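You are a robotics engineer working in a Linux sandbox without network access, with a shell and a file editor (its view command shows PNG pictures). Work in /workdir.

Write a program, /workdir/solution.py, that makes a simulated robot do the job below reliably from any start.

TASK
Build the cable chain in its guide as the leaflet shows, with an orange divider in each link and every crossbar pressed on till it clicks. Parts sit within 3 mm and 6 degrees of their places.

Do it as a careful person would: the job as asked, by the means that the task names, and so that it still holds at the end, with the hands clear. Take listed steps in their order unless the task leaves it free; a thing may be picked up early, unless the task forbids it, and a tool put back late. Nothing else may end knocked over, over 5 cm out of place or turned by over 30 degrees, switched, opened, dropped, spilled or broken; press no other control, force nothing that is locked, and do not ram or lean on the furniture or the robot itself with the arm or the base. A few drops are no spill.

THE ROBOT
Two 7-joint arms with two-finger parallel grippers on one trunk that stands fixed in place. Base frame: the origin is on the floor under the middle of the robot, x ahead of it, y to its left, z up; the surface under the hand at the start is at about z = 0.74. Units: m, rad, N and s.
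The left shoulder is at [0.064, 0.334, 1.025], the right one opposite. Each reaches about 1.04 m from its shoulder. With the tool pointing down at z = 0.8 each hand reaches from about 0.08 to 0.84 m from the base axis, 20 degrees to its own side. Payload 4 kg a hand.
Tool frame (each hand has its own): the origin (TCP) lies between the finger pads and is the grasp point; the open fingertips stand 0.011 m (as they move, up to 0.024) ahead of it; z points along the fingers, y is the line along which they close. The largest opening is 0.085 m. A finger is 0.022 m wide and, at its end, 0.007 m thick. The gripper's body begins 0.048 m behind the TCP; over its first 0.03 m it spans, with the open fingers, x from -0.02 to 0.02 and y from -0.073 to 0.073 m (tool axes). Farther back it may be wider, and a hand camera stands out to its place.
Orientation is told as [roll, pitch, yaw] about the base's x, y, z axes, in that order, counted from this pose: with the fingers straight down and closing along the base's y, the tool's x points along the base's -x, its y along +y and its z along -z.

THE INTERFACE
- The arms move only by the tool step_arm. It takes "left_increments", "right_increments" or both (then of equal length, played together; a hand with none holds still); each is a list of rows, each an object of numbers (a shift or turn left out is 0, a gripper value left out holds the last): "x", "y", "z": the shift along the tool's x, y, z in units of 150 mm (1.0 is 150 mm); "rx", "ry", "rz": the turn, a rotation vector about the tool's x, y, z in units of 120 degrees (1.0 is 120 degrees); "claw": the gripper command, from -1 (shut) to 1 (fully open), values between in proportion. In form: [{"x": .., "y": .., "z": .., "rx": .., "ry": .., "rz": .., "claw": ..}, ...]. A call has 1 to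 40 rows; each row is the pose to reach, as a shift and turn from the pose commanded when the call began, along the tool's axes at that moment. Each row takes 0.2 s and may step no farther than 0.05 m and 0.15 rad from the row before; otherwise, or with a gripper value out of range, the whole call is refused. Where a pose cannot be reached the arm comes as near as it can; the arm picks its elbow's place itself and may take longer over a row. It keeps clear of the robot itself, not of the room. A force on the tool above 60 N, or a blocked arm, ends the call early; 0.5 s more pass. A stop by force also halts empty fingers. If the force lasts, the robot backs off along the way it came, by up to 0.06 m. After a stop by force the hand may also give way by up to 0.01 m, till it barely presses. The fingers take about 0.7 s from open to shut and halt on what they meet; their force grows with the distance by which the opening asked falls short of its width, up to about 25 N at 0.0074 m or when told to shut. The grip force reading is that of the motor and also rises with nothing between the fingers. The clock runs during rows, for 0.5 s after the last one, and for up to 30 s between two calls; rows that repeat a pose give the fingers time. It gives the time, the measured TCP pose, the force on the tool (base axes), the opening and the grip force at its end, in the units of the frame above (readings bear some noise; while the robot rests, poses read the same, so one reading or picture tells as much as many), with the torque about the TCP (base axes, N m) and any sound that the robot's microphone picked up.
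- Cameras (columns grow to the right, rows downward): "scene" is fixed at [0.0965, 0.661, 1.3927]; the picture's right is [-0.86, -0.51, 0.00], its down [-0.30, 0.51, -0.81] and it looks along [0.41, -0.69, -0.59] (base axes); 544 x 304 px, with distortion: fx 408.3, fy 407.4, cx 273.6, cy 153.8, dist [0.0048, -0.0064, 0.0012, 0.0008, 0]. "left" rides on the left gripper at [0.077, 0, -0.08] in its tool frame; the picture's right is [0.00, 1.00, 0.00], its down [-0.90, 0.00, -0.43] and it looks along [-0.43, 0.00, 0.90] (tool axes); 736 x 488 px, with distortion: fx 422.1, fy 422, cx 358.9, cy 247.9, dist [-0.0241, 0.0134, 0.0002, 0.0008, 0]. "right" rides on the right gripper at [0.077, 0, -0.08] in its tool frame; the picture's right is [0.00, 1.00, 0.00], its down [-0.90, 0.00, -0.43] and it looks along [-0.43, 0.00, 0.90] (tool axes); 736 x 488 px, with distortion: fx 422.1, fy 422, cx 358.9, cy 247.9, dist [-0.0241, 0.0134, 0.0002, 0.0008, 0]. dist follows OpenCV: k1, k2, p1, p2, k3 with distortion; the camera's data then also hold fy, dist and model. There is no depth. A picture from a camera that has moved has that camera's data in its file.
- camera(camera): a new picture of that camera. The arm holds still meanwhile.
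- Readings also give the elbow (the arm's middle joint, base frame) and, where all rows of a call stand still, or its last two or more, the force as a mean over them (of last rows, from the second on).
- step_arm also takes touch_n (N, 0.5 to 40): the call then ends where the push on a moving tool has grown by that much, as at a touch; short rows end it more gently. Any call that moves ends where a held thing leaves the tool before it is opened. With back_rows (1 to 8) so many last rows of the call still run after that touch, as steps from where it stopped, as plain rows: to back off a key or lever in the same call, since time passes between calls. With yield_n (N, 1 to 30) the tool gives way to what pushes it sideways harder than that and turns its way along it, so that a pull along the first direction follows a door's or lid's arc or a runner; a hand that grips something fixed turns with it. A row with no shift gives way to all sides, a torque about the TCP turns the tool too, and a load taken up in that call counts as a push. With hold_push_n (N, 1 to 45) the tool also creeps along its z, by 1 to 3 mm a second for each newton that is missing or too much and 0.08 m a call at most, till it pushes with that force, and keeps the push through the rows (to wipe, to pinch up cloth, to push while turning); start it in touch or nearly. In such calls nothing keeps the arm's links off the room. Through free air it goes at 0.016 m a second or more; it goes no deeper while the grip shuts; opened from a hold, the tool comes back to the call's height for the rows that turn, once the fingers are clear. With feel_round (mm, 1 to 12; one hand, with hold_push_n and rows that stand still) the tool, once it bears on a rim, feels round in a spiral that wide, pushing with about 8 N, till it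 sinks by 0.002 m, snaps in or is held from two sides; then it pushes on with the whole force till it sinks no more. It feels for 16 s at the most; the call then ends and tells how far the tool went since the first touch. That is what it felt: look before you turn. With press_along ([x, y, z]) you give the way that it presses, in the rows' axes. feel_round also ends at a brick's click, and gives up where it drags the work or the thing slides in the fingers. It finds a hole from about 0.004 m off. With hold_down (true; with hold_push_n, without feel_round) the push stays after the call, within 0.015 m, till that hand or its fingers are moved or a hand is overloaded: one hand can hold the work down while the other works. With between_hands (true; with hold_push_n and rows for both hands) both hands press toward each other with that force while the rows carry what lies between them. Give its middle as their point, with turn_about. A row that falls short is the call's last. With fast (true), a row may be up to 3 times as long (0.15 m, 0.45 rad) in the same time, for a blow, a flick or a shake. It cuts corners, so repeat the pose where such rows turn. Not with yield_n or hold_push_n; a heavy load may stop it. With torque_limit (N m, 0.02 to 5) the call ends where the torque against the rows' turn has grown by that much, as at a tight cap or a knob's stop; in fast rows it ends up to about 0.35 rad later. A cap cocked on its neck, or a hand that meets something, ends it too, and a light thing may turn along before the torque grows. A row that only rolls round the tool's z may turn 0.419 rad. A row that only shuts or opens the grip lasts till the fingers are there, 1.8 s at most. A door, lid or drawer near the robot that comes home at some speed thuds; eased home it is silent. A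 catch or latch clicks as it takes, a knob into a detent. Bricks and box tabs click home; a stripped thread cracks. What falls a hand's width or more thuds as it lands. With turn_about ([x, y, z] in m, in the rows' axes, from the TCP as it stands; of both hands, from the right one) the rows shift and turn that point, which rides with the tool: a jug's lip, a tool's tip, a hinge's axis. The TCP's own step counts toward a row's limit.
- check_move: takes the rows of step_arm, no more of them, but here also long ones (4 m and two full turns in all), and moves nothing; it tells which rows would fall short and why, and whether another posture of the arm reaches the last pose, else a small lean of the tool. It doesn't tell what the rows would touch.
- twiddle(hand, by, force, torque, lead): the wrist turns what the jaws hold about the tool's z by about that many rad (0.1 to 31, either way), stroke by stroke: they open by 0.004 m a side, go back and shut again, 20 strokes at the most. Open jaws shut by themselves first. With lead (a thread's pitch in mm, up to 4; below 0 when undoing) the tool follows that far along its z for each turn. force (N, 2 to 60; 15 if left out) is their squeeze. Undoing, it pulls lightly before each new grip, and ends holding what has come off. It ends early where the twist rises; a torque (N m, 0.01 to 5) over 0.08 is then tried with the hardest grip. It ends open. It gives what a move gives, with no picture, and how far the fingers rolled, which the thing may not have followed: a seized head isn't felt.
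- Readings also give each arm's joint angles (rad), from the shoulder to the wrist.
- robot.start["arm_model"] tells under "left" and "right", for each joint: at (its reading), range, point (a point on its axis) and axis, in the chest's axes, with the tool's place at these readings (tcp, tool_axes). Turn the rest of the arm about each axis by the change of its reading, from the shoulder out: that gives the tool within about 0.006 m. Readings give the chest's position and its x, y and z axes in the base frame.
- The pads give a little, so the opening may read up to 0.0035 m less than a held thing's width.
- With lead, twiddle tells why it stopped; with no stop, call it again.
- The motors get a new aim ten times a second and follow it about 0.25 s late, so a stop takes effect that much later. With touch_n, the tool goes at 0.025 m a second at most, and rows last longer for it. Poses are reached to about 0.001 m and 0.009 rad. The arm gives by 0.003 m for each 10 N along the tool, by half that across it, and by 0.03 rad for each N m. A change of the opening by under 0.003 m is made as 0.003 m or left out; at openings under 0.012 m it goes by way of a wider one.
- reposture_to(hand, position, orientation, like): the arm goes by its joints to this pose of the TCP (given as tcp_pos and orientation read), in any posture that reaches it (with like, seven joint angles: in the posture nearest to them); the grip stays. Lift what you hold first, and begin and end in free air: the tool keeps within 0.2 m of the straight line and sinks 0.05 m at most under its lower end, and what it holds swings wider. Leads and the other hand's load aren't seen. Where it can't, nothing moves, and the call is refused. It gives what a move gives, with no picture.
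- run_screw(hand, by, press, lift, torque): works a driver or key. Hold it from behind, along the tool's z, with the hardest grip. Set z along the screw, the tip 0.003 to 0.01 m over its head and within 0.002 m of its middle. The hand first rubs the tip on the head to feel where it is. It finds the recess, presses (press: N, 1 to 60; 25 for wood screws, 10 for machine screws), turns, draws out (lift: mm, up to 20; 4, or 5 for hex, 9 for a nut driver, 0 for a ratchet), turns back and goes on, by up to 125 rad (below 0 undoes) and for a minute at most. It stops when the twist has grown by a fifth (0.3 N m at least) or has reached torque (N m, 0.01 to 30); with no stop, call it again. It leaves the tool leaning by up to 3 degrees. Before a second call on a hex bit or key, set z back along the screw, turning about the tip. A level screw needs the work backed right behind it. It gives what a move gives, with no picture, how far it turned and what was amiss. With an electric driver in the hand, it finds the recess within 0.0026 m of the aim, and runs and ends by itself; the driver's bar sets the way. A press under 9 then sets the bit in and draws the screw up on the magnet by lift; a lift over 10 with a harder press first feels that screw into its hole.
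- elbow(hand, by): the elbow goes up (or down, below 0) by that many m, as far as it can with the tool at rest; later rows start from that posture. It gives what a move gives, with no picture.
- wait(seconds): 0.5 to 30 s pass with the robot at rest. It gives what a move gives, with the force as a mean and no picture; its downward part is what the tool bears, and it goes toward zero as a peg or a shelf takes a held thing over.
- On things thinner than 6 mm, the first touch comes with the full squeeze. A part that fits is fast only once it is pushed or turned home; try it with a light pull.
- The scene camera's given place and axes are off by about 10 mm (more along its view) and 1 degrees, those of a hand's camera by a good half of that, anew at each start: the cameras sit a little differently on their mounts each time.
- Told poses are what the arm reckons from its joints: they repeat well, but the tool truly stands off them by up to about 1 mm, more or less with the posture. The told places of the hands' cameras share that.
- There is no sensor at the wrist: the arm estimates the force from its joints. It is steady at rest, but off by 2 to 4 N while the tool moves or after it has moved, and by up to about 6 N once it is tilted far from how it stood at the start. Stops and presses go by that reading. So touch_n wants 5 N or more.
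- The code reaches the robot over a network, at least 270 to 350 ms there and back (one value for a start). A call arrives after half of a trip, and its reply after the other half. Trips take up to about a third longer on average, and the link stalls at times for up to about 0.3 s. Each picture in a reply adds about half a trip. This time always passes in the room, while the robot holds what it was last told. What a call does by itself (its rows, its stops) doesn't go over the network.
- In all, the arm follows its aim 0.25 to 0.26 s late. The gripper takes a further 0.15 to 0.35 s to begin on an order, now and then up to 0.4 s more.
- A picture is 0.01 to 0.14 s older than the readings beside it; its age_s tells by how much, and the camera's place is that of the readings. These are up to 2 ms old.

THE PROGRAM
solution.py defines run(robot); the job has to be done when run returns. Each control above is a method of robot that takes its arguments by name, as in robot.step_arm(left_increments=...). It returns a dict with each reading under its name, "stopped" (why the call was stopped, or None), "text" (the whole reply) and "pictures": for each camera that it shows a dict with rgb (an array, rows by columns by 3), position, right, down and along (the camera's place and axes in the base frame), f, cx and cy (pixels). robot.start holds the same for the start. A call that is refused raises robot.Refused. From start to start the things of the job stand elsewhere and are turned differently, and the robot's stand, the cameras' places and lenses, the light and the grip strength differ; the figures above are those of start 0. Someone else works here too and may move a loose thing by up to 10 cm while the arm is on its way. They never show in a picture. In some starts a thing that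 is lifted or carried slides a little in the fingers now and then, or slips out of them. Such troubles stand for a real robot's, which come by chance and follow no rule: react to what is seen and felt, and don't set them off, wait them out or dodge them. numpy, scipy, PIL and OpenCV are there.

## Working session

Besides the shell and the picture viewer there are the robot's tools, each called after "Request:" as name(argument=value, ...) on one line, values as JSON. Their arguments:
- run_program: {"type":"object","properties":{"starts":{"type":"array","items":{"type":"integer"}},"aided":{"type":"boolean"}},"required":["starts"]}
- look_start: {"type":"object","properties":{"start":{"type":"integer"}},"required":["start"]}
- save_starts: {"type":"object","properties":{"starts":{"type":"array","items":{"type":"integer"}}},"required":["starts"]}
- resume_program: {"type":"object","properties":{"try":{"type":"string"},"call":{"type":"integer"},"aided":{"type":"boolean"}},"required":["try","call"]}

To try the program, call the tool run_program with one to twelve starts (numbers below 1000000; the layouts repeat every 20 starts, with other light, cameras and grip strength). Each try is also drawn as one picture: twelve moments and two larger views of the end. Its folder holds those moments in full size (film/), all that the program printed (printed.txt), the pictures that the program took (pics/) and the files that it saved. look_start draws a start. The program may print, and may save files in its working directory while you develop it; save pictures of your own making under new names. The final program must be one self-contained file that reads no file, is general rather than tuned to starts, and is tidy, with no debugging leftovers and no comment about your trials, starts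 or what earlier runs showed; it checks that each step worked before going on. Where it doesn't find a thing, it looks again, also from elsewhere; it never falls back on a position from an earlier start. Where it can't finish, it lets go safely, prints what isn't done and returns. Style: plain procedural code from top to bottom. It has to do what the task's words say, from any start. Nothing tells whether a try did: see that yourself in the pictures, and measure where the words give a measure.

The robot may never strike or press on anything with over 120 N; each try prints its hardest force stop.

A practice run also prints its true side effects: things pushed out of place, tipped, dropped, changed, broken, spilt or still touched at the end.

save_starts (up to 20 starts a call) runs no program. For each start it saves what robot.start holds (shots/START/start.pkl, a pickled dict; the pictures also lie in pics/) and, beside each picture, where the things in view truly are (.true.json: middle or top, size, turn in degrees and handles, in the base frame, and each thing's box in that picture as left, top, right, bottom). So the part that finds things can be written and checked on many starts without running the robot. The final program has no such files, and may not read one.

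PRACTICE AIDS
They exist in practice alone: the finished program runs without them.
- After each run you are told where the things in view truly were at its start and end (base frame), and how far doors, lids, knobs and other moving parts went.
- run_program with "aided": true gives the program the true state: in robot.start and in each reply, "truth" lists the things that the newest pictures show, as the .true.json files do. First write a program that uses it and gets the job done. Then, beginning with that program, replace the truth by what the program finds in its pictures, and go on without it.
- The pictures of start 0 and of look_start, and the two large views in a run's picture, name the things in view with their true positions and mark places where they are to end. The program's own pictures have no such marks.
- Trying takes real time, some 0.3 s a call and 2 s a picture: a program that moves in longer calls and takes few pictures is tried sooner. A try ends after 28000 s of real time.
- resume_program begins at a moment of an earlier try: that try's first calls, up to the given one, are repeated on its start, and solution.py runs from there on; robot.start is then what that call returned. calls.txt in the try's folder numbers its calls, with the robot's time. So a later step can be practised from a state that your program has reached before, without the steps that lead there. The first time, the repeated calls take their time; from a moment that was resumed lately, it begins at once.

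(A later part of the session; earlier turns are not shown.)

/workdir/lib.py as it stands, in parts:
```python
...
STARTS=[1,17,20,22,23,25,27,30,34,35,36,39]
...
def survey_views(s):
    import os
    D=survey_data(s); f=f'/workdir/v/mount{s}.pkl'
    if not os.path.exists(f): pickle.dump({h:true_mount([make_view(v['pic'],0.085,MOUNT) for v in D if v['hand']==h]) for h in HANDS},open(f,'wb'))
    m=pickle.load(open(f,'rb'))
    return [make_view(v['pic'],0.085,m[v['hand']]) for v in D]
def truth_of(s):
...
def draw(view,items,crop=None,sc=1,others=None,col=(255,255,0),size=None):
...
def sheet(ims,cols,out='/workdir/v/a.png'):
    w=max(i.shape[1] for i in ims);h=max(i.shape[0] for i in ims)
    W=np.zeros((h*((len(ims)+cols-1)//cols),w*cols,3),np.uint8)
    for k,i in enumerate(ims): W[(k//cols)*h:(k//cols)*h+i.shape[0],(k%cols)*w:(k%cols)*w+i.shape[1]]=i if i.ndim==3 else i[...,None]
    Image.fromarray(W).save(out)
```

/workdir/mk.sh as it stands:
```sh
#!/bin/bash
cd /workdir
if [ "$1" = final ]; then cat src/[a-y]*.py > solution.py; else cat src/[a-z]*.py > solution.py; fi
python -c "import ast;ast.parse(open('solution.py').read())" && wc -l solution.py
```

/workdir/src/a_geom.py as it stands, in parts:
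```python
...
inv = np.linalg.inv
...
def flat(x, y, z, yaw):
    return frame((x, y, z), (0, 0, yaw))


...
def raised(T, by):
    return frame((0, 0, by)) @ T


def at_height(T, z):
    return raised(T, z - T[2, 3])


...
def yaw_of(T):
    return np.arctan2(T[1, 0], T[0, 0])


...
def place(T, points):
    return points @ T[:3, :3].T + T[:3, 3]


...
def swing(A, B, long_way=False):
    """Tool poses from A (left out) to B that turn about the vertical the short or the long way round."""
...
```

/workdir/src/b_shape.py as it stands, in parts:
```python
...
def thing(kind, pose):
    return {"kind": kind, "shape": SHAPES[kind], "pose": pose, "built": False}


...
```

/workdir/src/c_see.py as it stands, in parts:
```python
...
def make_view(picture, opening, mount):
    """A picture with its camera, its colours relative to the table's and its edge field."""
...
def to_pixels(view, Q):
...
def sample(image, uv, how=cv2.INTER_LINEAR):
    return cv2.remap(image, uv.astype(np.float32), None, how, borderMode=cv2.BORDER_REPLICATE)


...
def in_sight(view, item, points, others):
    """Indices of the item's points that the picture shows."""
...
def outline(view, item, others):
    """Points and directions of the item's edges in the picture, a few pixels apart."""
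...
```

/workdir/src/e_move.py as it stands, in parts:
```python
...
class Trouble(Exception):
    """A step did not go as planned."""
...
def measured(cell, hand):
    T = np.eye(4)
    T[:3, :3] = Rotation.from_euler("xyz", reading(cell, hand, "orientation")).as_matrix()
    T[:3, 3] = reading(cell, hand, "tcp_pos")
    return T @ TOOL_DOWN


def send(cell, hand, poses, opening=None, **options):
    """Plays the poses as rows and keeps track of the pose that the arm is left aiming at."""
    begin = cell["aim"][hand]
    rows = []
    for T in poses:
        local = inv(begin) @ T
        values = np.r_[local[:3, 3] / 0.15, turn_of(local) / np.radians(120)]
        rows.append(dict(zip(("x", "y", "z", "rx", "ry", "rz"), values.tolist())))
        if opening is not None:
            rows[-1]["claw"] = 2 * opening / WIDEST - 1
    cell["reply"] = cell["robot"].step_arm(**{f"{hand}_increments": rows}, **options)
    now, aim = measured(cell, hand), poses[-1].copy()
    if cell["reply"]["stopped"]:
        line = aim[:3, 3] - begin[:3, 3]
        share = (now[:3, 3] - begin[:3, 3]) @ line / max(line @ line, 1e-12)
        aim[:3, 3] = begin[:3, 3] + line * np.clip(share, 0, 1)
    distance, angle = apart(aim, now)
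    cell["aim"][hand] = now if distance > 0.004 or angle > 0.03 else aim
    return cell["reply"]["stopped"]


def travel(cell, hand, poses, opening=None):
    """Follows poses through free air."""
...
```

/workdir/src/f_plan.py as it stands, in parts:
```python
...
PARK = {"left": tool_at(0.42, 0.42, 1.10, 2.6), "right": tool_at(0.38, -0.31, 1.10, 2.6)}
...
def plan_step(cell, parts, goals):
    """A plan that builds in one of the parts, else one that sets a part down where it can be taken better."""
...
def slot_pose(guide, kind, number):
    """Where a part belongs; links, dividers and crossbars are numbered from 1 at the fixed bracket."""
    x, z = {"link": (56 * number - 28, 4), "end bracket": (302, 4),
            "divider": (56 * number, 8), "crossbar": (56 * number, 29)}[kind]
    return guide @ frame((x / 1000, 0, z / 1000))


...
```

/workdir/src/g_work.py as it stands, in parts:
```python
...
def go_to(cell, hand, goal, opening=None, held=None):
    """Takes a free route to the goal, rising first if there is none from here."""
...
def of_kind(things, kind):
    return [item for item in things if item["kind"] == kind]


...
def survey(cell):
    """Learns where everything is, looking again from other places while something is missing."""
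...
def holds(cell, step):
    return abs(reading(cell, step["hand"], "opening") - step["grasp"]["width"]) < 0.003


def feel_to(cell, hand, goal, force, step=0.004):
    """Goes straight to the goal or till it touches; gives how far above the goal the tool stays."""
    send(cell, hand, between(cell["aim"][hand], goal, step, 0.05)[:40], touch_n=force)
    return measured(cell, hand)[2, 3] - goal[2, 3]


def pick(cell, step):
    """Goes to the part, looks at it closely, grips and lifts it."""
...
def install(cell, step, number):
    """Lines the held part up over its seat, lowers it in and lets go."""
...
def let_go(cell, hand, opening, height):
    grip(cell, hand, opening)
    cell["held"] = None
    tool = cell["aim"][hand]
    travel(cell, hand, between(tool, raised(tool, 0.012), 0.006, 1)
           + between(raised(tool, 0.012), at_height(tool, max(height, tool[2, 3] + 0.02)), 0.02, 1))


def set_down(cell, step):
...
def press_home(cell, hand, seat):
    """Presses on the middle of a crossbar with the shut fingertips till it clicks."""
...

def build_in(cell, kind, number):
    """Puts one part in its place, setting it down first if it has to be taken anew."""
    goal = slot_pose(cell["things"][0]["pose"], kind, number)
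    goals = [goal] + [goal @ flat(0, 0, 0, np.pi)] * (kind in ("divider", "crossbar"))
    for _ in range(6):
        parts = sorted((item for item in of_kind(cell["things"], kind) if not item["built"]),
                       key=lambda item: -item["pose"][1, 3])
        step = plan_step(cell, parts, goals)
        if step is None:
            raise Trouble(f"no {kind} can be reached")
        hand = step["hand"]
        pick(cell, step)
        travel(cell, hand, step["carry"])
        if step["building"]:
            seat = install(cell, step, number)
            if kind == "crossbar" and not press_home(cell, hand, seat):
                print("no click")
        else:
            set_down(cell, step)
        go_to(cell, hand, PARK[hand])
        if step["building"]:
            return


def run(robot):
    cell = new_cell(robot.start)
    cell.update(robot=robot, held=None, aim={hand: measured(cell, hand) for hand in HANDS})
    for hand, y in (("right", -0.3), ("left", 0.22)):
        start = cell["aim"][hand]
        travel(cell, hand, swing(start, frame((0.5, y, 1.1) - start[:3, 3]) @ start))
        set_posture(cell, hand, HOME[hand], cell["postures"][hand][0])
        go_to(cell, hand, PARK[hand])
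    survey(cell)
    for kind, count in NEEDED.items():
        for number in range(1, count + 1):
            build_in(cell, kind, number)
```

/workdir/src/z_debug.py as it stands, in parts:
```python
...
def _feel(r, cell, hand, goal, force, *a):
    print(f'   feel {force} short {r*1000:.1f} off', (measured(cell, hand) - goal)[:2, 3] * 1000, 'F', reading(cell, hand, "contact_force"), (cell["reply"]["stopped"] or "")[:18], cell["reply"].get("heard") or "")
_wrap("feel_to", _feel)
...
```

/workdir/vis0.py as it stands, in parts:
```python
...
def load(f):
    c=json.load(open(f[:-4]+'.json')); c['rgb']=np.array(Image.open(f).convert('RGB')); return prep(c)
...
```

Request:
run_program(starts=[0], aided=true)

```text
start 0: the program ran to its end; ended at 123 s after 43 calls; force stops 0; side effects: none; picture: runs/010_start0/film.png
truly, at the start (base frame, m): chain link middle [0.363, 0.195, 0.757], turned 132.0 degrees; divider middle [0.351, -0.282, 0.763], turned -88.0 degrees; chain link middle [0.363, 0.075, 0.757], turned 166.0 degrees; divider middle [0.393, -0.281, 0.763], turned -88.0 degrees; chain link middle [0.375, -0.011, 0.757], turned 175.0 degrees; divider middle [0.435, -0.28, 0.763], turned -88.0 degrees; chain link middle [0.336, -0.105, 0.757], turned 18.0 degrees; divider middle [0.477, -0.279, 0.763], turned -88.0 degrees; chain link middle [0.374, -0.2, 0.757], turned -179.0 degrees; divider middle [0.519, -0.278, 0.763], turned -88.0 degrees; end bracket middle [0.591, 0.291, 0.757], turned 142.0 degrees; crossbar middle [0.273, -0.245, 0.747], turned 1.0 degrees; crossbar middle [0.468, -0.383, 0.747], turned -87.0 degrees; crossbar middle [0.619, -0.299, 0.747], turned 36.0 degrees; crossbar middle [0.352, -0.397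, 0.747], turned -161.0 degrees; crossbar middle [0.586, -0.372, 0.747], turned -111.0 degrees
truly, at the end (base frame, m): chain link middle [0.395, 0.15, 0.757], turned 66.0 degrees; divider middle [0.351, -0.282, 0.763], turned -88.0 degrees; chain link middle [0.363, 0.075, 0.757], turned 166.0 degrees; divider middle [0.393, -0.281, 0.763], turned -88.0 degrees; chain link middle [0.375, -0.011, 0.757], turned 175.0 degrees; divider middle [0.435, -0.28, 0.763], turned -88.0 degrees; chain link middle [0.336, -0.105, 0.757], turned 18.0 degrees; divider middle [0.477, -0.279, 0.763], turned -88.0 degrees; chain link middle [0.374, -0.2, 0.757], turned -179.0 degrees; divider middle [0.519, -0.278, 0.763], turned -88.0 degrees; end bracket middle [0.591, 0.291, 0.757], turned 142.0 degrees; crossbar middle [0.273, -0.245, 0.747], turned 1.0 degrees; crossbar middle [0.468, -0.383, 0.747], turned -87.0 degrees; crossbar middle [0.619, -0.299, 0.747], turned 36.0 degrees; crossbar middle [0.352, -0.397, 0.747], turned -161.0 degrees; crossbar middle [0.586, -0.372, 0.747], turned -111.0 degrees
stock [] [('le', 0.6, -0.03), ('ra', 0.44, -0.28), ('li', 0.37, -0.2), ('li', 0.34, -0.1), ('li', 0.37, -0.01), ('li', 0.36, 0.08), ('li', 0.36, 0.2), ('en', 0.59, 0.29), ('cr', 0.59, -0.37), ('cr', 0.62, -0.3), ('cr', 0.47, -0.38), ('cr', 0.35, -0.4), ('cr', 0.27, -0.24)] wall -0.48500000000000354
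== t84 link at [0.36 0.2 ] left lean -0 building True
  #12 spot True [-0.48 -0.77 -0.07] 0.61
   feel 8 short -0.1 off [-0.2 -0.2] F [0.9, 0.5, 0.0]  
Traceback (most recent call last):
  File "solution.py", line 1198, in run
    _run(robot)
    ~~~~^^^^^^^
  File "solution.py", line 1146, in run
    build_in(cell, kind, number)
    ~~~~~~~~^^^^^^^^^^^^^^^^^^^^
  File "solution.py", line 1123, in build_in
    travel(cell, hand, step["carry"])
    ~~~~~~^^^^^^^^^^^^^^^^^^^^^^^^^^^
  File "solution.py", line 648, in travel
    raise Trouble(f"the {hand} arm was stopped: {stopped}")
<run_path>.Trouble: the left arm was stopped: stopped in row 11 (left hand): the held thing left the tool; the commanded pose is now the measured one
```

```bash
cd /workdir && tail -8 runs/010_start0/calls.txt | cut -c1-400; ls runs/010_start0 runs/010_start0/film
```

```text
36 107.9 s step_arm
37 109.6 s step_arm
38 109.9 s camera
39 111.6 s step_arm
40 115.8 s step_arm
41 117.7 s step_arm
42 120.0 s step_arm
43 122.7 s step_arm
runs/010_start0:
calls.txt
film
film.png
log.pkl
pics
printed.txt
solution.py

runs/010_start0/film:
00_0s.png
01_9s.png
02_31s.png
03_38s.png
04_52s.png
05_59s.png
06_72s.png
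07_77s.png
08_104s.png
09_110s.png
10_123s.png
11_123s.png
```

View /workdir/runs/010_start0/film.png

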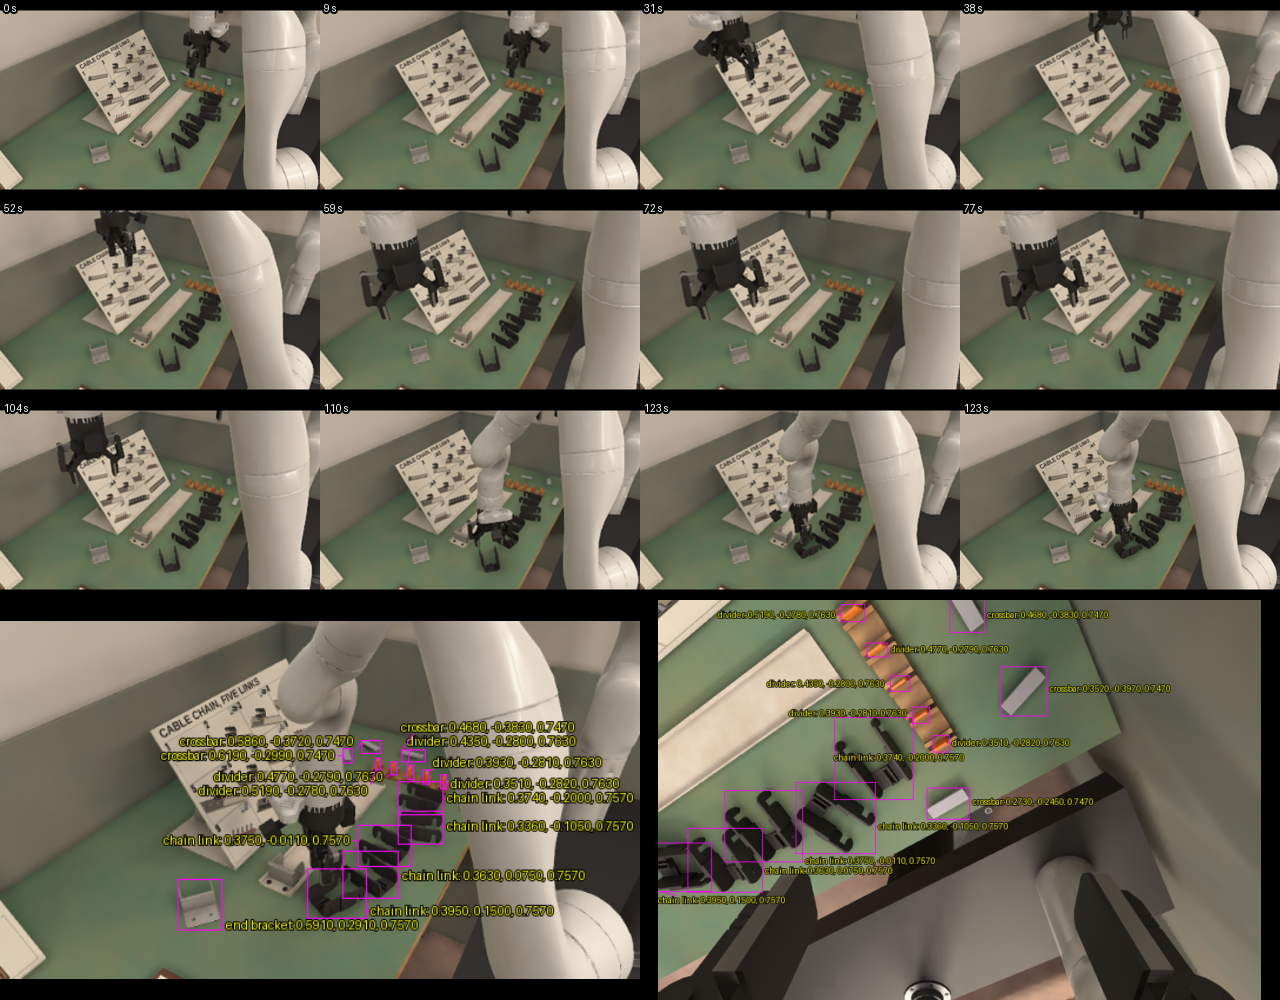

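```bash
cd /workdir && python - <<'EOF'
p='/workdir/src/e_move.py'; s=open(p).read()
old=s[s.index("    now, aim = measured(cell, hand), poses[-1].copy()"):s.index("    return cell[\"reply\"][\"stopped\"]")]
s=s.replace(old,"""    cell["aim"][hand] = measured(cell, hand) if cell["reply"]["stopped"] else poses[-1]
""")
open(p,'w').write(s)
p='/workdir/src/g_work.py'; s=open(p).read()
old=s[s.index("def build_in(cell"):s.index("def run(robot)")]
s=s.replace(old,'''def back_out(cell, step):
    """Puts a part that is still held back where it came from, and takes the hand out of the way."""
    hand, part, grasp = step["hand"], step["part"], step["grasp"]
    if cell["held"] and holds(cell, step):
        travel(cell, hand, swing(cell["aim"][hand], at_height(cell["aim"][hand], step["lifted"][2, 3])))
        go_to(cell, hand, step["lifted"], held=(part["shape"], inv(grasp["pose"])))
        feel_to(cell, hand, raised(part["pose"] @ grasp["pose"], -0.002), 8)
    let_go(cell, hand, grasp["opening"], step["lifted"][2, 3])
    go_to(cell, hand, PARK[hand])


def build_in(cell, kind, number):
    """Puts one part in its place, setting it down first if it has to be taken anew."""
    goal = slot_pose(cell["things"][0]["pose"], kind, number)
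    goals = [goal] + [goal @ flat(0, 0, 0, np.pi)] * (kind in ("divider", "crossbar"))
    for _ in range(8):
        parts = sorted((item for item in of_kind(cell["things"], kind) if not item["built"]),
                       key=lambda item: -item["pose"][1, 3])
        step = plan_step(cell, parts, goals)
        if step is None:
            raise Trouble(f"no {kind} can be reached")
        hand = step["hand"]
        try:
            pick(cell, step)
            travel(cell, hand, step["carry"])
            if step["building"]:
                seat = install(cell, step, number)
                if kind == "crossbar" and not press_home(cell, hand, seat):
                    print("no click")
            else:
                set_down(cell, step)
            go_to(cell, hand, PARK[hand])
        except Trouble as trouble:
            print(f"{kind} {number}: {trouble}")
            back_out(cell, step)
            survey(cell)
        if step["part"]["built"]:
            return
    raise Trouble(f"{kind} {number} could not be built in")


''')
open(p,'w').write(s)
p='/workdir/src/z_debug.py'; s=open(p).read()
s=s.replace('(cell["reply"]["stopped"] or "")[:18]','(cell["reply"]["stopped"] or "")[-60:]')
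open(p,'w').write(s)
EOF
./mk.sh
```

```text
1214 solution.py
```

Request:
run_program(starts=[0], aided=true)

```text
start 0: the program ran to its end; ended at 1943 s after 809 calls; force stops 0; side effects: none; picture: runs/011_start0/film.png
truly, at the start (base frame, m): chain link middle [0.363, 0.195, 0.757], turned 132.0 degrees; divider middle [0.351, -0.282, 0.763], turned -88.0 degrees; chain link middle [0.363, 0.075, 0.757], turned 166.0 degrees; divider middle [0.393, -0.281, 0.763], turned -88.0 degrees; chain link middle [0.375, -0.011, 0.757], turned 175.0 degrees; divider middle [0.435, -0.28, 0.763], turned -88.0 degrees; chain link middle [0.336, -0.105, 0.757], turned 18.0 degrees; divider middle [0.477, -0.279, 0.763], turned -88.0 degrees; chain link middle [0.374, -0.2, 0.757], turned -179.0 degrees; divider middle [0.519, -0.278, 0.763], turned -88.0 degrees; end bracket middle [0.591, 0.291, 0.757], turned 142.0 degrees; crossbar middle [0.273, -0.245, 0.747], turned 1.0 degrees; crossbar middle [0.468, -0.383, 0.747], turned -87.0 degrees; crossbar middle [0.619, -0.299, 0.747], turned 36.0 degrees; crossbar middle [0.352, -0.397, 0.747], turned -161.0 degrees; crossbar middle [0.586, -0.372, 0.747], turned -111.0 degrees
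truly, at the end (base frame, m): chain link middle [0.503, 0.112, 0.761], turned -90.0 degrees; divider middle [0.346, -0.284, 0.763], turned -88.0 degrees; chain link middle [0.503, 0.057, 0.761], turned -90.0 degrees; divider middle [0.388, -0.283, 0.763], turned -88.0 degrees; chain link middle [0.503, 0.001, 0.761], turned -90.0 degrees; divider middle [0.431, -0.281, 0.763], turned -88.0 degrees; chain link middle [0.503, -0.055, 0.761], turned -90.0 degrees; divider middle [0.473, -0.282, 0.763], turned -88.0 degrees; chain link middle [0.504, -0.111, 0.761], turned -90.0 degrees; divider middle [0.517, -0.328, 0.755], turned 91.0 degrees; end bracket middle [0.504, -0.161, 0.761], turned -90.0 degrees; crossbar middle [0.273, -0.245, 0.747], turned 1.0 degrees; crossbar middle [0.468, -0.383, 0.747], turned -87.0 degrees; crossbar middle [0.619, -0.299, 0.747], turned 36.0 degrees; crossbar middle [0.352, -0.397, 0.747], turned -161.0 degrees; crossbar middle [0.586, -0.372, 0.747], turned -111.0 degrees
und: divider
stock ['divider'] [('le', 0.6, -0.02), ('ra', 0.43, -0.28), ('cr', 0.47, -0.38), ('cr', 0.59, -0.37), ('cr', 0.35, -0.4), ('cr', 0.27, -0.24), ('cr', 0.62, -0.3)] wall -0.48500000000000354
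not all found: divider
== t1469 divider at [ 0.47 -0.28] right lean -0 building True
  #171 spot True [-6.41  0.19  2.14] 0.59
   feel 8 short -0.4 off [ 0.24 -0.09] F [0.8, 0.5, 2.6]  
divider 1: the divider has slipped
   feel 8 short 1.8 off [-0.06  0.41] F [-0.3, -0.1, 3.8] ose now lies on the row's line, as far along as the tool got 
stock ['divider'] [('le', 0.6, -0.03), ('ra', 0.44, -0.28), ('cr', 0.59, -0.37), ('cr', 0.62, -0.3), ('cr', 0.47, -0.38), ('cr', 0.35, -0.4), ('cr', 0.27, -0.24)] wall -0.48500000000000354
not all found: divider
stock ['divider'] [('le', 0.6, -0.03), ('ra', 0.44, -0.28), ('cr', 0.47, -0.38), ('cr', 0.59, -0.37), ('cr', 0.35, -0.4), ('cr', 0.27, -0.24), ('cr', 0.62, -0.3)] wall -0.48500000000000354
not all found: divider
stock ['divider'] [('le', 0.6, -0.02), ('ra', 0.43, -0.28), ('cr', 0.47, -0.38), ('cr', 0.59, -0.37), ('cr', 0.35, -0.4), ('cr', 0.27, -0.24), ('cr', 0.62, -0.3)] wall -0.48500000000000354
not all found: divider
== t1706 divider at [ 0.47 -0.28] right lean -0 building True
  #206 spot True [-7.25  0.11 -0.24] 0.71
   feel 8 short 0.1 off [ 0.58 -0.02] F [1.0, -0.6, 2.4]  
divider 1: the divider has slipped
   feel 8 short 1.8 off [0.38 0.18] F [1.1, -0.8, 2.8] ose now lies on the row's line, as far along as the tool got 
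stock ['divider'] [('le', 0.6, -0.03), ('ra', 0.44, -0.28), ('cr', 0.59, -0.37), ('cr', 0.62, -0.3), ('cr', 0.47, -0.38), ('cr', 0.35, -0.4), ('cr', 0.27, -0.24)] wall -0.48500000000000354
not all found: divider
stock ['divider'] [('le', 0.6, -0.03), ('ra', 0.44, -0.28), ('cr', 0.47, -0.38), ('cr', 0.59, -0.37), ('cr', 0.35, -0.4), ('cr', 0.27, -0.24), ('cr', 0.62, -0.3)] wall -0.48500000000000354
not all found: divider
stock ['divider'] [('le', 0.6, -0.02), ('ra', 0.43, -0.28), ('cr', 0.47, -0.38), ('cr', 0.59, -0.37), ('cr', 0.35, -0.4), ('cr', 0.27, -0.24), ('cr', 0.62, -0.3)] wall -0.48500000000000354
not all found: divider
Traceback (most recent call last):
  File "solution.py", line 1209, in run
    _run(robot)
    ~~~~^^^^^^^
  File "solution.py", line 1157, in run
    build_in(cell, kind, number)
    ~~~~~~~~^^^^^^^^^^^^^^^^^^^^
  File "solution.py", line 1143, in build_in
    raise Trouble(f"{kind} {number} could not be built in")
<run_path>.Trouble: divider 1 could not be built in
```

```bash
cd /workdir; grep -v "^stock\|^not all" runs/011_start0/printed.txt | head -75 | cut -c1-200
```

```text
== t84 link at [0.36 0.2 ] left lean -0 building True
  #12 spot True [-0.32 -0.45 -0.1 ] 0.61
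   feel 8 short -0.3 off [-0.23 -0.07] F [1.1, 0.4, -0.1]  
  #13 held [-0.38  0.    0.18  0.16 -0.04 -0.14] 0.62 0.058
   seat [ 1.53 -0.37  0.95 -0.02 -0.11 -0.12]
   feel 10 short 34.3 off [0.3  0.16] F [-1.4, 0.1, -2.5] ose now lies on the row's line, as far along as the tool got 
   feel 10 short 1.5 off [-0.2   0.26] F [-1.9, 2.1, 0.5]  
== t144 link at [0.36 0.08] left lean -0 building True
  #14 spot True [-0.41  0.53  0.24] 0.61
   feel 8 short 0.3 off [0.61 0.13] F [-0.2, 0.3, -1.3]  
link 2: the left arm was stopped: stopped in row 6 (left hand): the held thing left the tool; the commanded pose is now the measured one
== t234 link at [0.42 0.08] left lean -0 building True
  #26 spot True [ 0.41  0.69 -0.25] 0.53
   feel 8 short -0.1 off [ 0.01 -0.15] F [0.0, 0.3, -0.6]  
  #27 held [ 0.3   0.01 -0.16  0.06 -0.07  0.19] 0.58 0.058
   seat [ 1.18  0.18  0.27 -0.01 -0.03 -0.04]
   feel 10 short 1.6 off [ 0.41 -0.11] F [-0.4, 0.3, 3.0]  
== t278 link at [ 0.37 -0.01] left lean -0 building True
  #28 spot True [ 0.29  0.46 -0.22] 0.61
   feel 8 short -0.3 off [-0.18 -0.22] F [0.2, -1.1, -0.4]  
  #29 held [-0.18 -0.01 -0.04  0.14 -0.39 -0.15] 0.59 0.058
   seat [ 1.17  0.57  0.26 -0.04 -0.03 -0.17]
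   feel 10 short 34.6 off [ 0.35 -0.34] F [0.2, -0.4, -1.0] ose now lies on the row's line, as far along as the tool got 
   feel 10 short 34.5 off [-0.05 -0.54] F [1.1, 0.7, -0.9] ose now lies on the row's line, as far along as the tool got 
   feel 10 short 35.4 off [0.05 0.25] F [-0.5, 1.2, 0.6] ose now lies on the row's line, as far along as the tool got 
   feel 10 short 34.6 off [-0.15 -0.24] F [-0.4, -0.2, -1.2] ose now lies on the row's line, as far along as the tool got 
   feel 10 short 35.5 off [-0.15  0.15] F [-0.3, -0.5, 0.6] ose now lies on the row's line, as far along as the tool got 
   feel 10 short 34.0 off [-0.75 -0.14] F [1.4, -0.3, -0.6] ose now lies on the row's line, as far along as the tool got 
   feel 10 short 34.6 off [-0.15  0.35] F [0.5, -0.9, 1.1] ose now lies on the row's line, as far along as the tool got 
link 3: the link does not go in
   feel 8 short 2.7 off [-0.58 -0.12] F [0.9, 0.4, 4.7]  
== t405 link at [ 0.37 -0.01] left lean -0 building True
  #41 spot True [ 0.36  0.45 -0.31] 0.6
   feel 8 short 0.1 off [-0.19 -0.21] F [0.4, -1.1, -1.0]  
  #42 held [-0.23  0.06 -0.61  0.22 -0.21  0.14] 0.58 0.058
   seat [ 0.93  1.02  0.17 -0.01 -0.02  0.33]
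   feel 10 short 35.2 off [ 0.86 -0.43] F [-1.4, -1.6, -1.2] ose now lies on the row's line, as far along as the tool got 
   feel 10 short 2.0 off [-1.04  0.47] F [-2.5, 2.0, 1.1]  
== t455 link at [ 0.34 -0.1 ] right lean 0 building True
  #43 spot True [0.98 0.15 0.16] 0.59
   feel 8 short -0.3 off [-0.41 -0.58] F [0.6, -0.2, 2.3]  
  #44 held [-0.53  0.05  0.36  0.18  0.06 -0.12] 0.61 0.058
   seat [-0.25  1.96  1.16  0.01  0.04  0.56]
   feel 10 short 1.9 off [-0.61  0.06] F [-1.2, -0.7, 6.7]  
== t496 link at [ 0.37 -0.2 ] right lean 0 building True
  #45 spot True [-0.17 -0.36  0.08] 0.67
   feel 8 short -0.3 off [0.15 0.14] F [0.4, -0.6, 2.1]  
  #46 held [-0.21  0.02  0.57  0.05  0.31  0.01] 0.59 0.058
   seat [-0.49  1.59  1.2  -0.01  0.05  0.32]
   feel 10 short 1.9 off [-0.02  0.37] F [-0.2, -1.2, 7.0]  
== t530 end bracket at [0.59 0.29] left lean 0 building True
  #47 spot True [ 0.15 -0.59 -0.01] 0.68
   feel 8 short 0.0 off [0.13 0.12] F [1.6, -1.1, -0.1]  
  #48 held [ 0.85  0.04 -0.33  0.12 -3.46  0.2 ] 0.38 0.058
   seat [-0.71  0.52 -0.    0.    0.    0.25]
   feel 10 short 3.2 off [-0.18 -0.  ] F [-3.6, 2.8, 3.3]  
== t571 divider at [ 0.52 -0.28] right lean -0 building True
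  #49 spot True [-7.7   5.68  2.01] 0.75
   feel 8 short -0.6 off [0.28 0.5 ] F [0.6, -0.6, 1.7]  
divider 1: the divider has slipped
   feel 8 short 11.4 off [0.88 1.8 ] F [0.7, -0.7, 4.2] ose now lies on the row's line, as far along as the tool got 
== t664 divider at [ 0.52 -0.28] right lean -0 building True
  #62 spot True [-7.17  0.22  1.01] 0.67
   feel 8 short -0.3 off [0.15 0.02] F [0.0, -0.7, 2.9]  
divider 1: the divider has slipped
   feel 8 short 2.0 off [ 0.05 -0.48] F [0.0, -1.0, 2.5] ose now lies on the row's line, as far along as the tool got 
== t766 divider at [ 0.52 -0.28] right lean -0 building True
  #75 spot True [-8.07  5.15  3.49] 0.79
   feel 8 short -0.2 off [ 0.28 -0.14] F [0.7, -0.5, 1.9]  
  #76 held [-0.13 -0.81 -0.29  0.01 -0.89  0.01] 0.26 0.0039
   seat [-0.37  0.83  1.01  0.03 -0.    0.13]
   feel 10 short 8.9 off [0.23 0.83] F [0.8, -0.4, 2.6] ose now lies on the row's line, as far along as the tool got 
   feel 10 short 8.7 off [0.13 0.33] F [0.0, -0.4, 3.9] ose now lies on the row's line, as far along as the tool got 
   feel 10 short 8.9 off [ 0.13 -1.07] F [0.4, -0.6, 2.6] ose now lies on the row's line, as far along as the tool got 
   feel 10 short 8.8 off [-0.57  0.53] F [-0.6, -1.5, 3.8] ose now lies on the row's line, as far along as the tool got 
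```

```bash
cd /workdir && cat >> lib.py <<'EOF'
def load_log(run):
    return {d['n']:d for d in pickle.load(open(glob.glob(f'/workdir/runs/{run:03d}_*/log.pkl')[0],'rb'))}
def view_of(d,L=None):
    m=d['mount']
    if m is None: m=next(e['mount'] for e in L.values() if e['hand']==d['hand'] and e['mount'] is not None)
    return make_view(d['pic'],d['opening'],m)
def things_of(d):
    return [dict(thing(k,P),built=b) for k,P,b in d['things']]
def show(d,crop=None,sc=1,L=None,size=None,world=False):
    v=view_of(d,L); its=[thing(n[1],n[2]) for n in d['notes'] if n[0]!='seat']
    if world: its+=things_of(d)
    return draw(v,its,crop,sc,size=size)
EOF
python - <<'EOF'
from lib import *
L=load_log(11)
for n in (49,62,76):
    d=L[n]; print(n,[(t['name'],t['centre'],t['yaw'],t['tilt']) for t in d['truth'] if 'divid' in t['name']]); print([(x[0],x[2][:3,3]) for x in d['notes']]); print([(k,P[:3,3],round(np.degrees(yaw_of(P)),1)) for k,P,b in d['things'] if k=='rack'])
sheet([show(L[49],(200,130,520,400),2,world=True),show(L[62],(200,130,520,400),2),show(L[76],(200,130,520,400),2),draw(view_of(L[76]),[],(200,130,520,400),2)],2)
EOF
```

```text
49 [('divider', [0.351, -0.282, 0.763], -88.0, 0), ('divider', [0.393, -0.281, 0.763], -88.0, 0), ('divider', [0.435, -0.28, 0.763], -88.0, 0), ('divider', [0.477, -0.279, 0.763], -88.0, 0), ('divider', [0.519, -0.278, 0.763], -88.0, 0)]
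[('spot', array([ 0.519, -0.285,  0.748]))]
[('rack', array([ 0.44, -0.28,  0.74]), np.float64(91.6))]
62 [('divider', [0.35, -0.282, 0.763], -88.0, 0), ('divider', [0.392, -0.281, 0.763], -88.0, 0), ('divider', [0.434, -0.28, 0.763], -88.0, 0), ('divider', [0.476, -0.279, 0.763], -88.0, 0), ('divider', [0.52, -0.276, 0.763], -88.0, 11)]
[('spot', array([ 0.518, -0.285,  0.748]))]
[('rack', array([ 0.434, -0.28 ,  0.74 ]), np.float64(91.5))]
76 [('divider', [0.348, -0.283, 0.763], -88.0, 0), ('divider', [0.39, -0.282, 0.763], -88.0, 0), ('divider', [0.432, -0.281, 0.763], -88.0, 0), ('divider', [0.474, -0.279, 0.763], -88.0, 0), ('divider', [0.502, 0.094, 0.81], -90.0, 0)]
[('held', array([0.503, 0.085, 0.795])), ('seat', array([0.504, 0.085, 0.749]))]
[('rack', array([ 0.438, -0.28 ,  0.74 ]), np.float64(91.6))]
```

View /workdir/v/a.png

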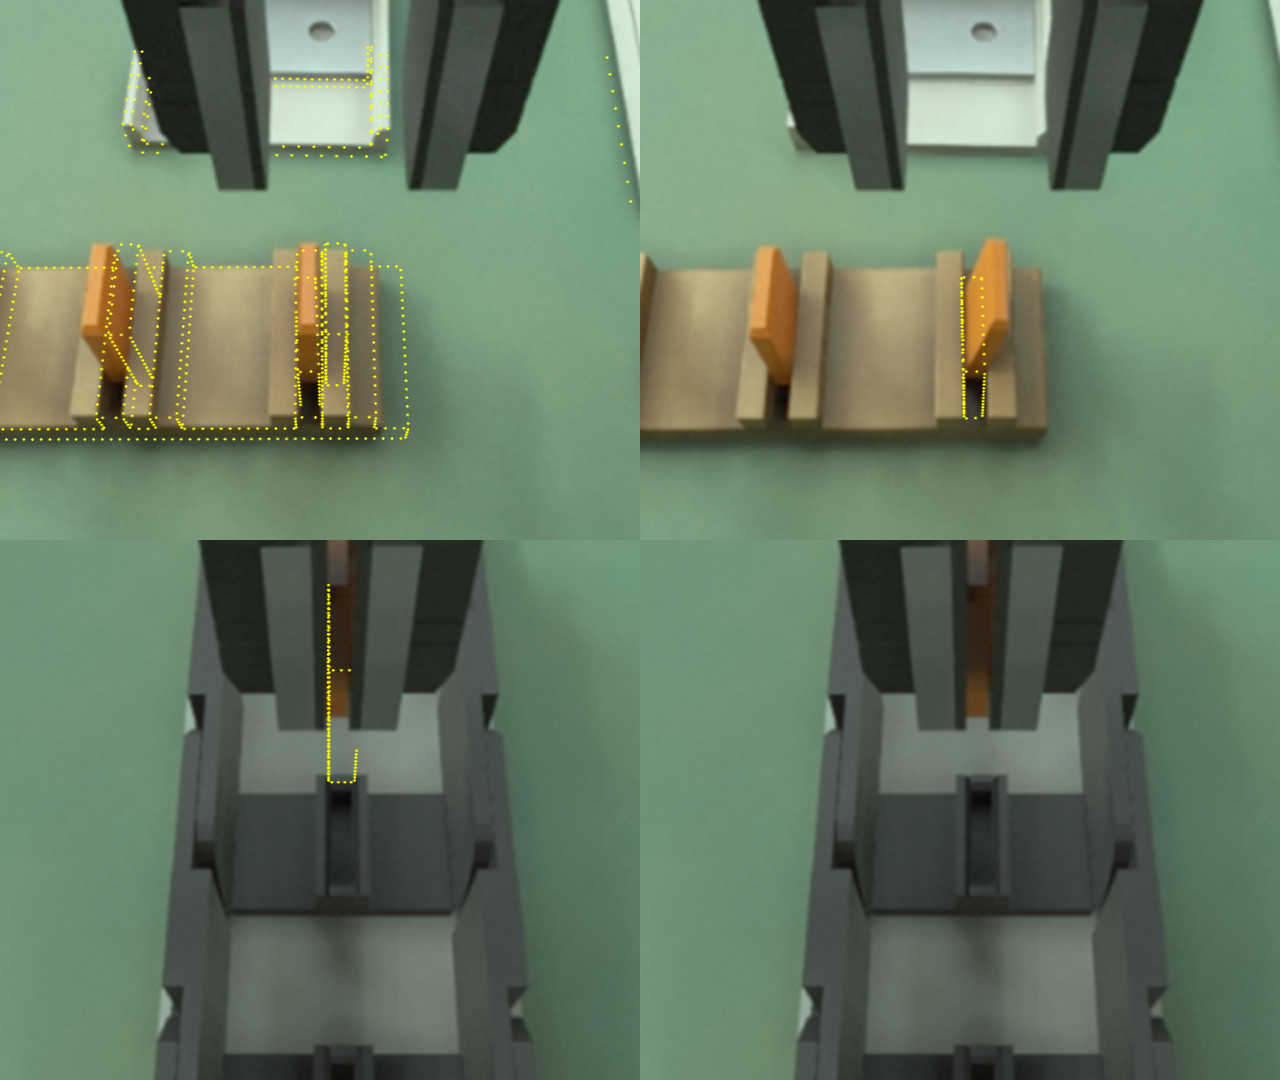

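```bash
cd /workdir && python - <<'EOF'
from lib import *
W=pickle.load(open('worlds.pkl','rb'))
for s in STARTS:
    V=survey_views(s);T=truth_of(s)
    D=[t for t in T if t['kind']=='divider']
    mid=np.mean([d['pose'][:3,3] for d in D],0); 
    rack=thing('rack',flat(mid[0],mid[1],0.74,yaw_of(D[0]['pose'])))
    est=dict(W[s][0])['rack']
    out=[]
    for items,oth in ((D,[rack]),([rack],D)):
        C=[]
        for v in V:
            for it in items:
                sk=it['shape']['skin']; P=place(inv(v['camera'])@it['pose'],sk[in_sight(v,it,sk,oth)])
                if len(P): C.append(sample(v['colour'],to_pixels(v,P)[None])[0])
        C=np.vstack(C); out.append((np.percentile(C[:,0]/C[:,1],[10,50,90]).round(2),np.percentile(C[:,2]/C[:,1],[10,50,90]).round(2)))
    print(s,len(D),'div',*out[0],'rack',*out[1],'rackerr',((inv(rack['pose'])@est)[:2,3]*1000).round(1))
L=load_log(11); v=view_of(L[76]); c=v['colour']; print((c[310:345:4,349,0]/c[310:345:4,349,1]).round(2),(c[340:400:6,349,0]/c[340:400:6,349,1]).round(2), c[340:400:12,349])
sheet([show(L[48],(130,60,590,488),1.4),show(L[29],(130,60,590,488),1.4)],2)
EOF
```

```text
1 5 div [1.74 2.12 2.5 ] [0.32 0.55 0.75] rack [1.26 1.55 1.7 ] [0.74 0.86 0.92] rackerr [ 0.7 -0.4]
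17 5 div [1.88 2.22 2.51] [0.31 0.54 0.74] rack [1.42 1.59 1.77] [0.74 0.86 0.92] rackerr [ 0.2 -5. ]
20 5 div [1.79 2.23 2.63] [0.37 0.53 0.77] rack [1.34 1.54 1.7 ] [0.76 0.89 0.96] rackerr [0.9 0.3]
22 5 div [1.72 2.14 2.51] [0.32 0.55 0.82] rack [1.37 1.55 1.75] [0.73 0.87 0.94] rackerr [-0.6 -1.5]
23 5 div [2.03 2.32 2.74] [0.3  0.51 0.67] rack [1.4  1.62 1.78] [0.73 0.86 0.92] rackerr [ 0.3 -0.1]
25 5 div [1.83 2.15 2.52] [0.34 0.56 0.75] rack [1.38 1.53 1.7 ] [0.76 0.88 0.95] rackerr [0.7 0. ]
27 5 div [1.63 2.01 2.47] [0.4  0.6  0.82] rack [1.33 1.55 1.69] [0.76 0.86 0.91] rackerr [-0.2  2.1]
30 5 div [1.78 2.12 2.57] [0.36 0.54 0.69] rack [1.42 1.59 1.75] [0.73 0.86 0.91] rackerr [-0.8  5.4]
34 5 div [1.71 2.07 2.39] [0.36 0.58 0.77] rack [1.35 1.53 1.68] [0.74 0.87 0.93] rackerr [ 0.2 -0.2]
35 5 div [1.82 2.19 2.53] [0.37 0.57 0.75] rack [1.39 1.56 1.72] [0.75 0.87 0.94] rackerr [-0.7  0.1]
36 5 div [1.64 2.04 2.64] [0.31 0.6  0.84] rack [1.31 1.54 1.7 ] [0.74 0.88 0.94] rackerr [0.2 2. ]
39 5 div [1.85 2.26 2.57] [0.27 0.51 0.74] rack [1.41 1.6  1.77] [0.72 0.85 0.93] rackerr [ 0.5 -6.1]
[1.4  2.29 2.33 2.3  2.29 2.2  2.05 1.97 2.02] [2.06 2.03 2.02 2.13 2.11 2.38 2.12 1.57 1.6  1.68] [[0.372 0.181 0.143]
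 [0.359 0.178 0.134]
 [0.351 0.166 0.112]
 [0.368 0.174 0.127]
 [0.658 0.41  0.447]]
```

View /workdir/v/a.png

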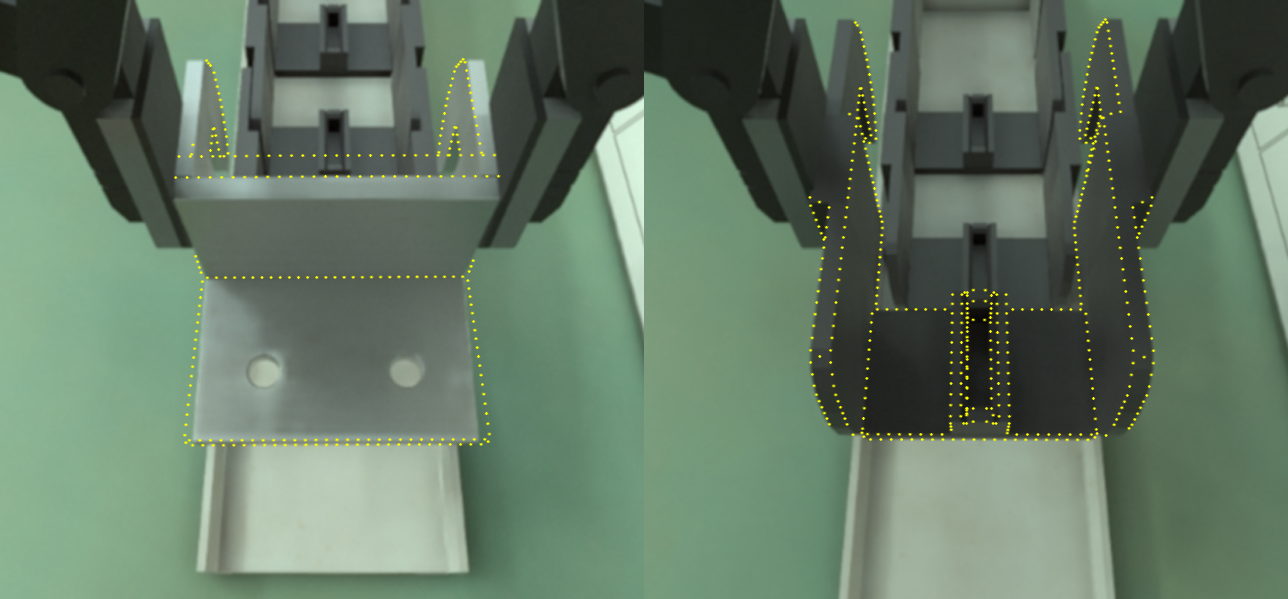

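```bash
cd /workdir && python - <<'EOF'
from lib import *
L=load_log(11)
ims=[show(L[47],30,size=420)]
d=L[48]; v=view_of(d); P=v['tool']@inv(d['notes'][0][3]); ims.append(draw(v,[thing('end bracket',P)],30,size=420))
T=[t for t in things_of(L[47]) if t['kind']=='end bracket']
V=[view_of(L[n],L) for n in range(1,12)]
for v in V:
    if len(outline(v,T[0],[])[0])>30: ims.append(draw(v,T,12,size=420))
sheet(ims[:6],3)
EOF
```

```text
(no output)
```

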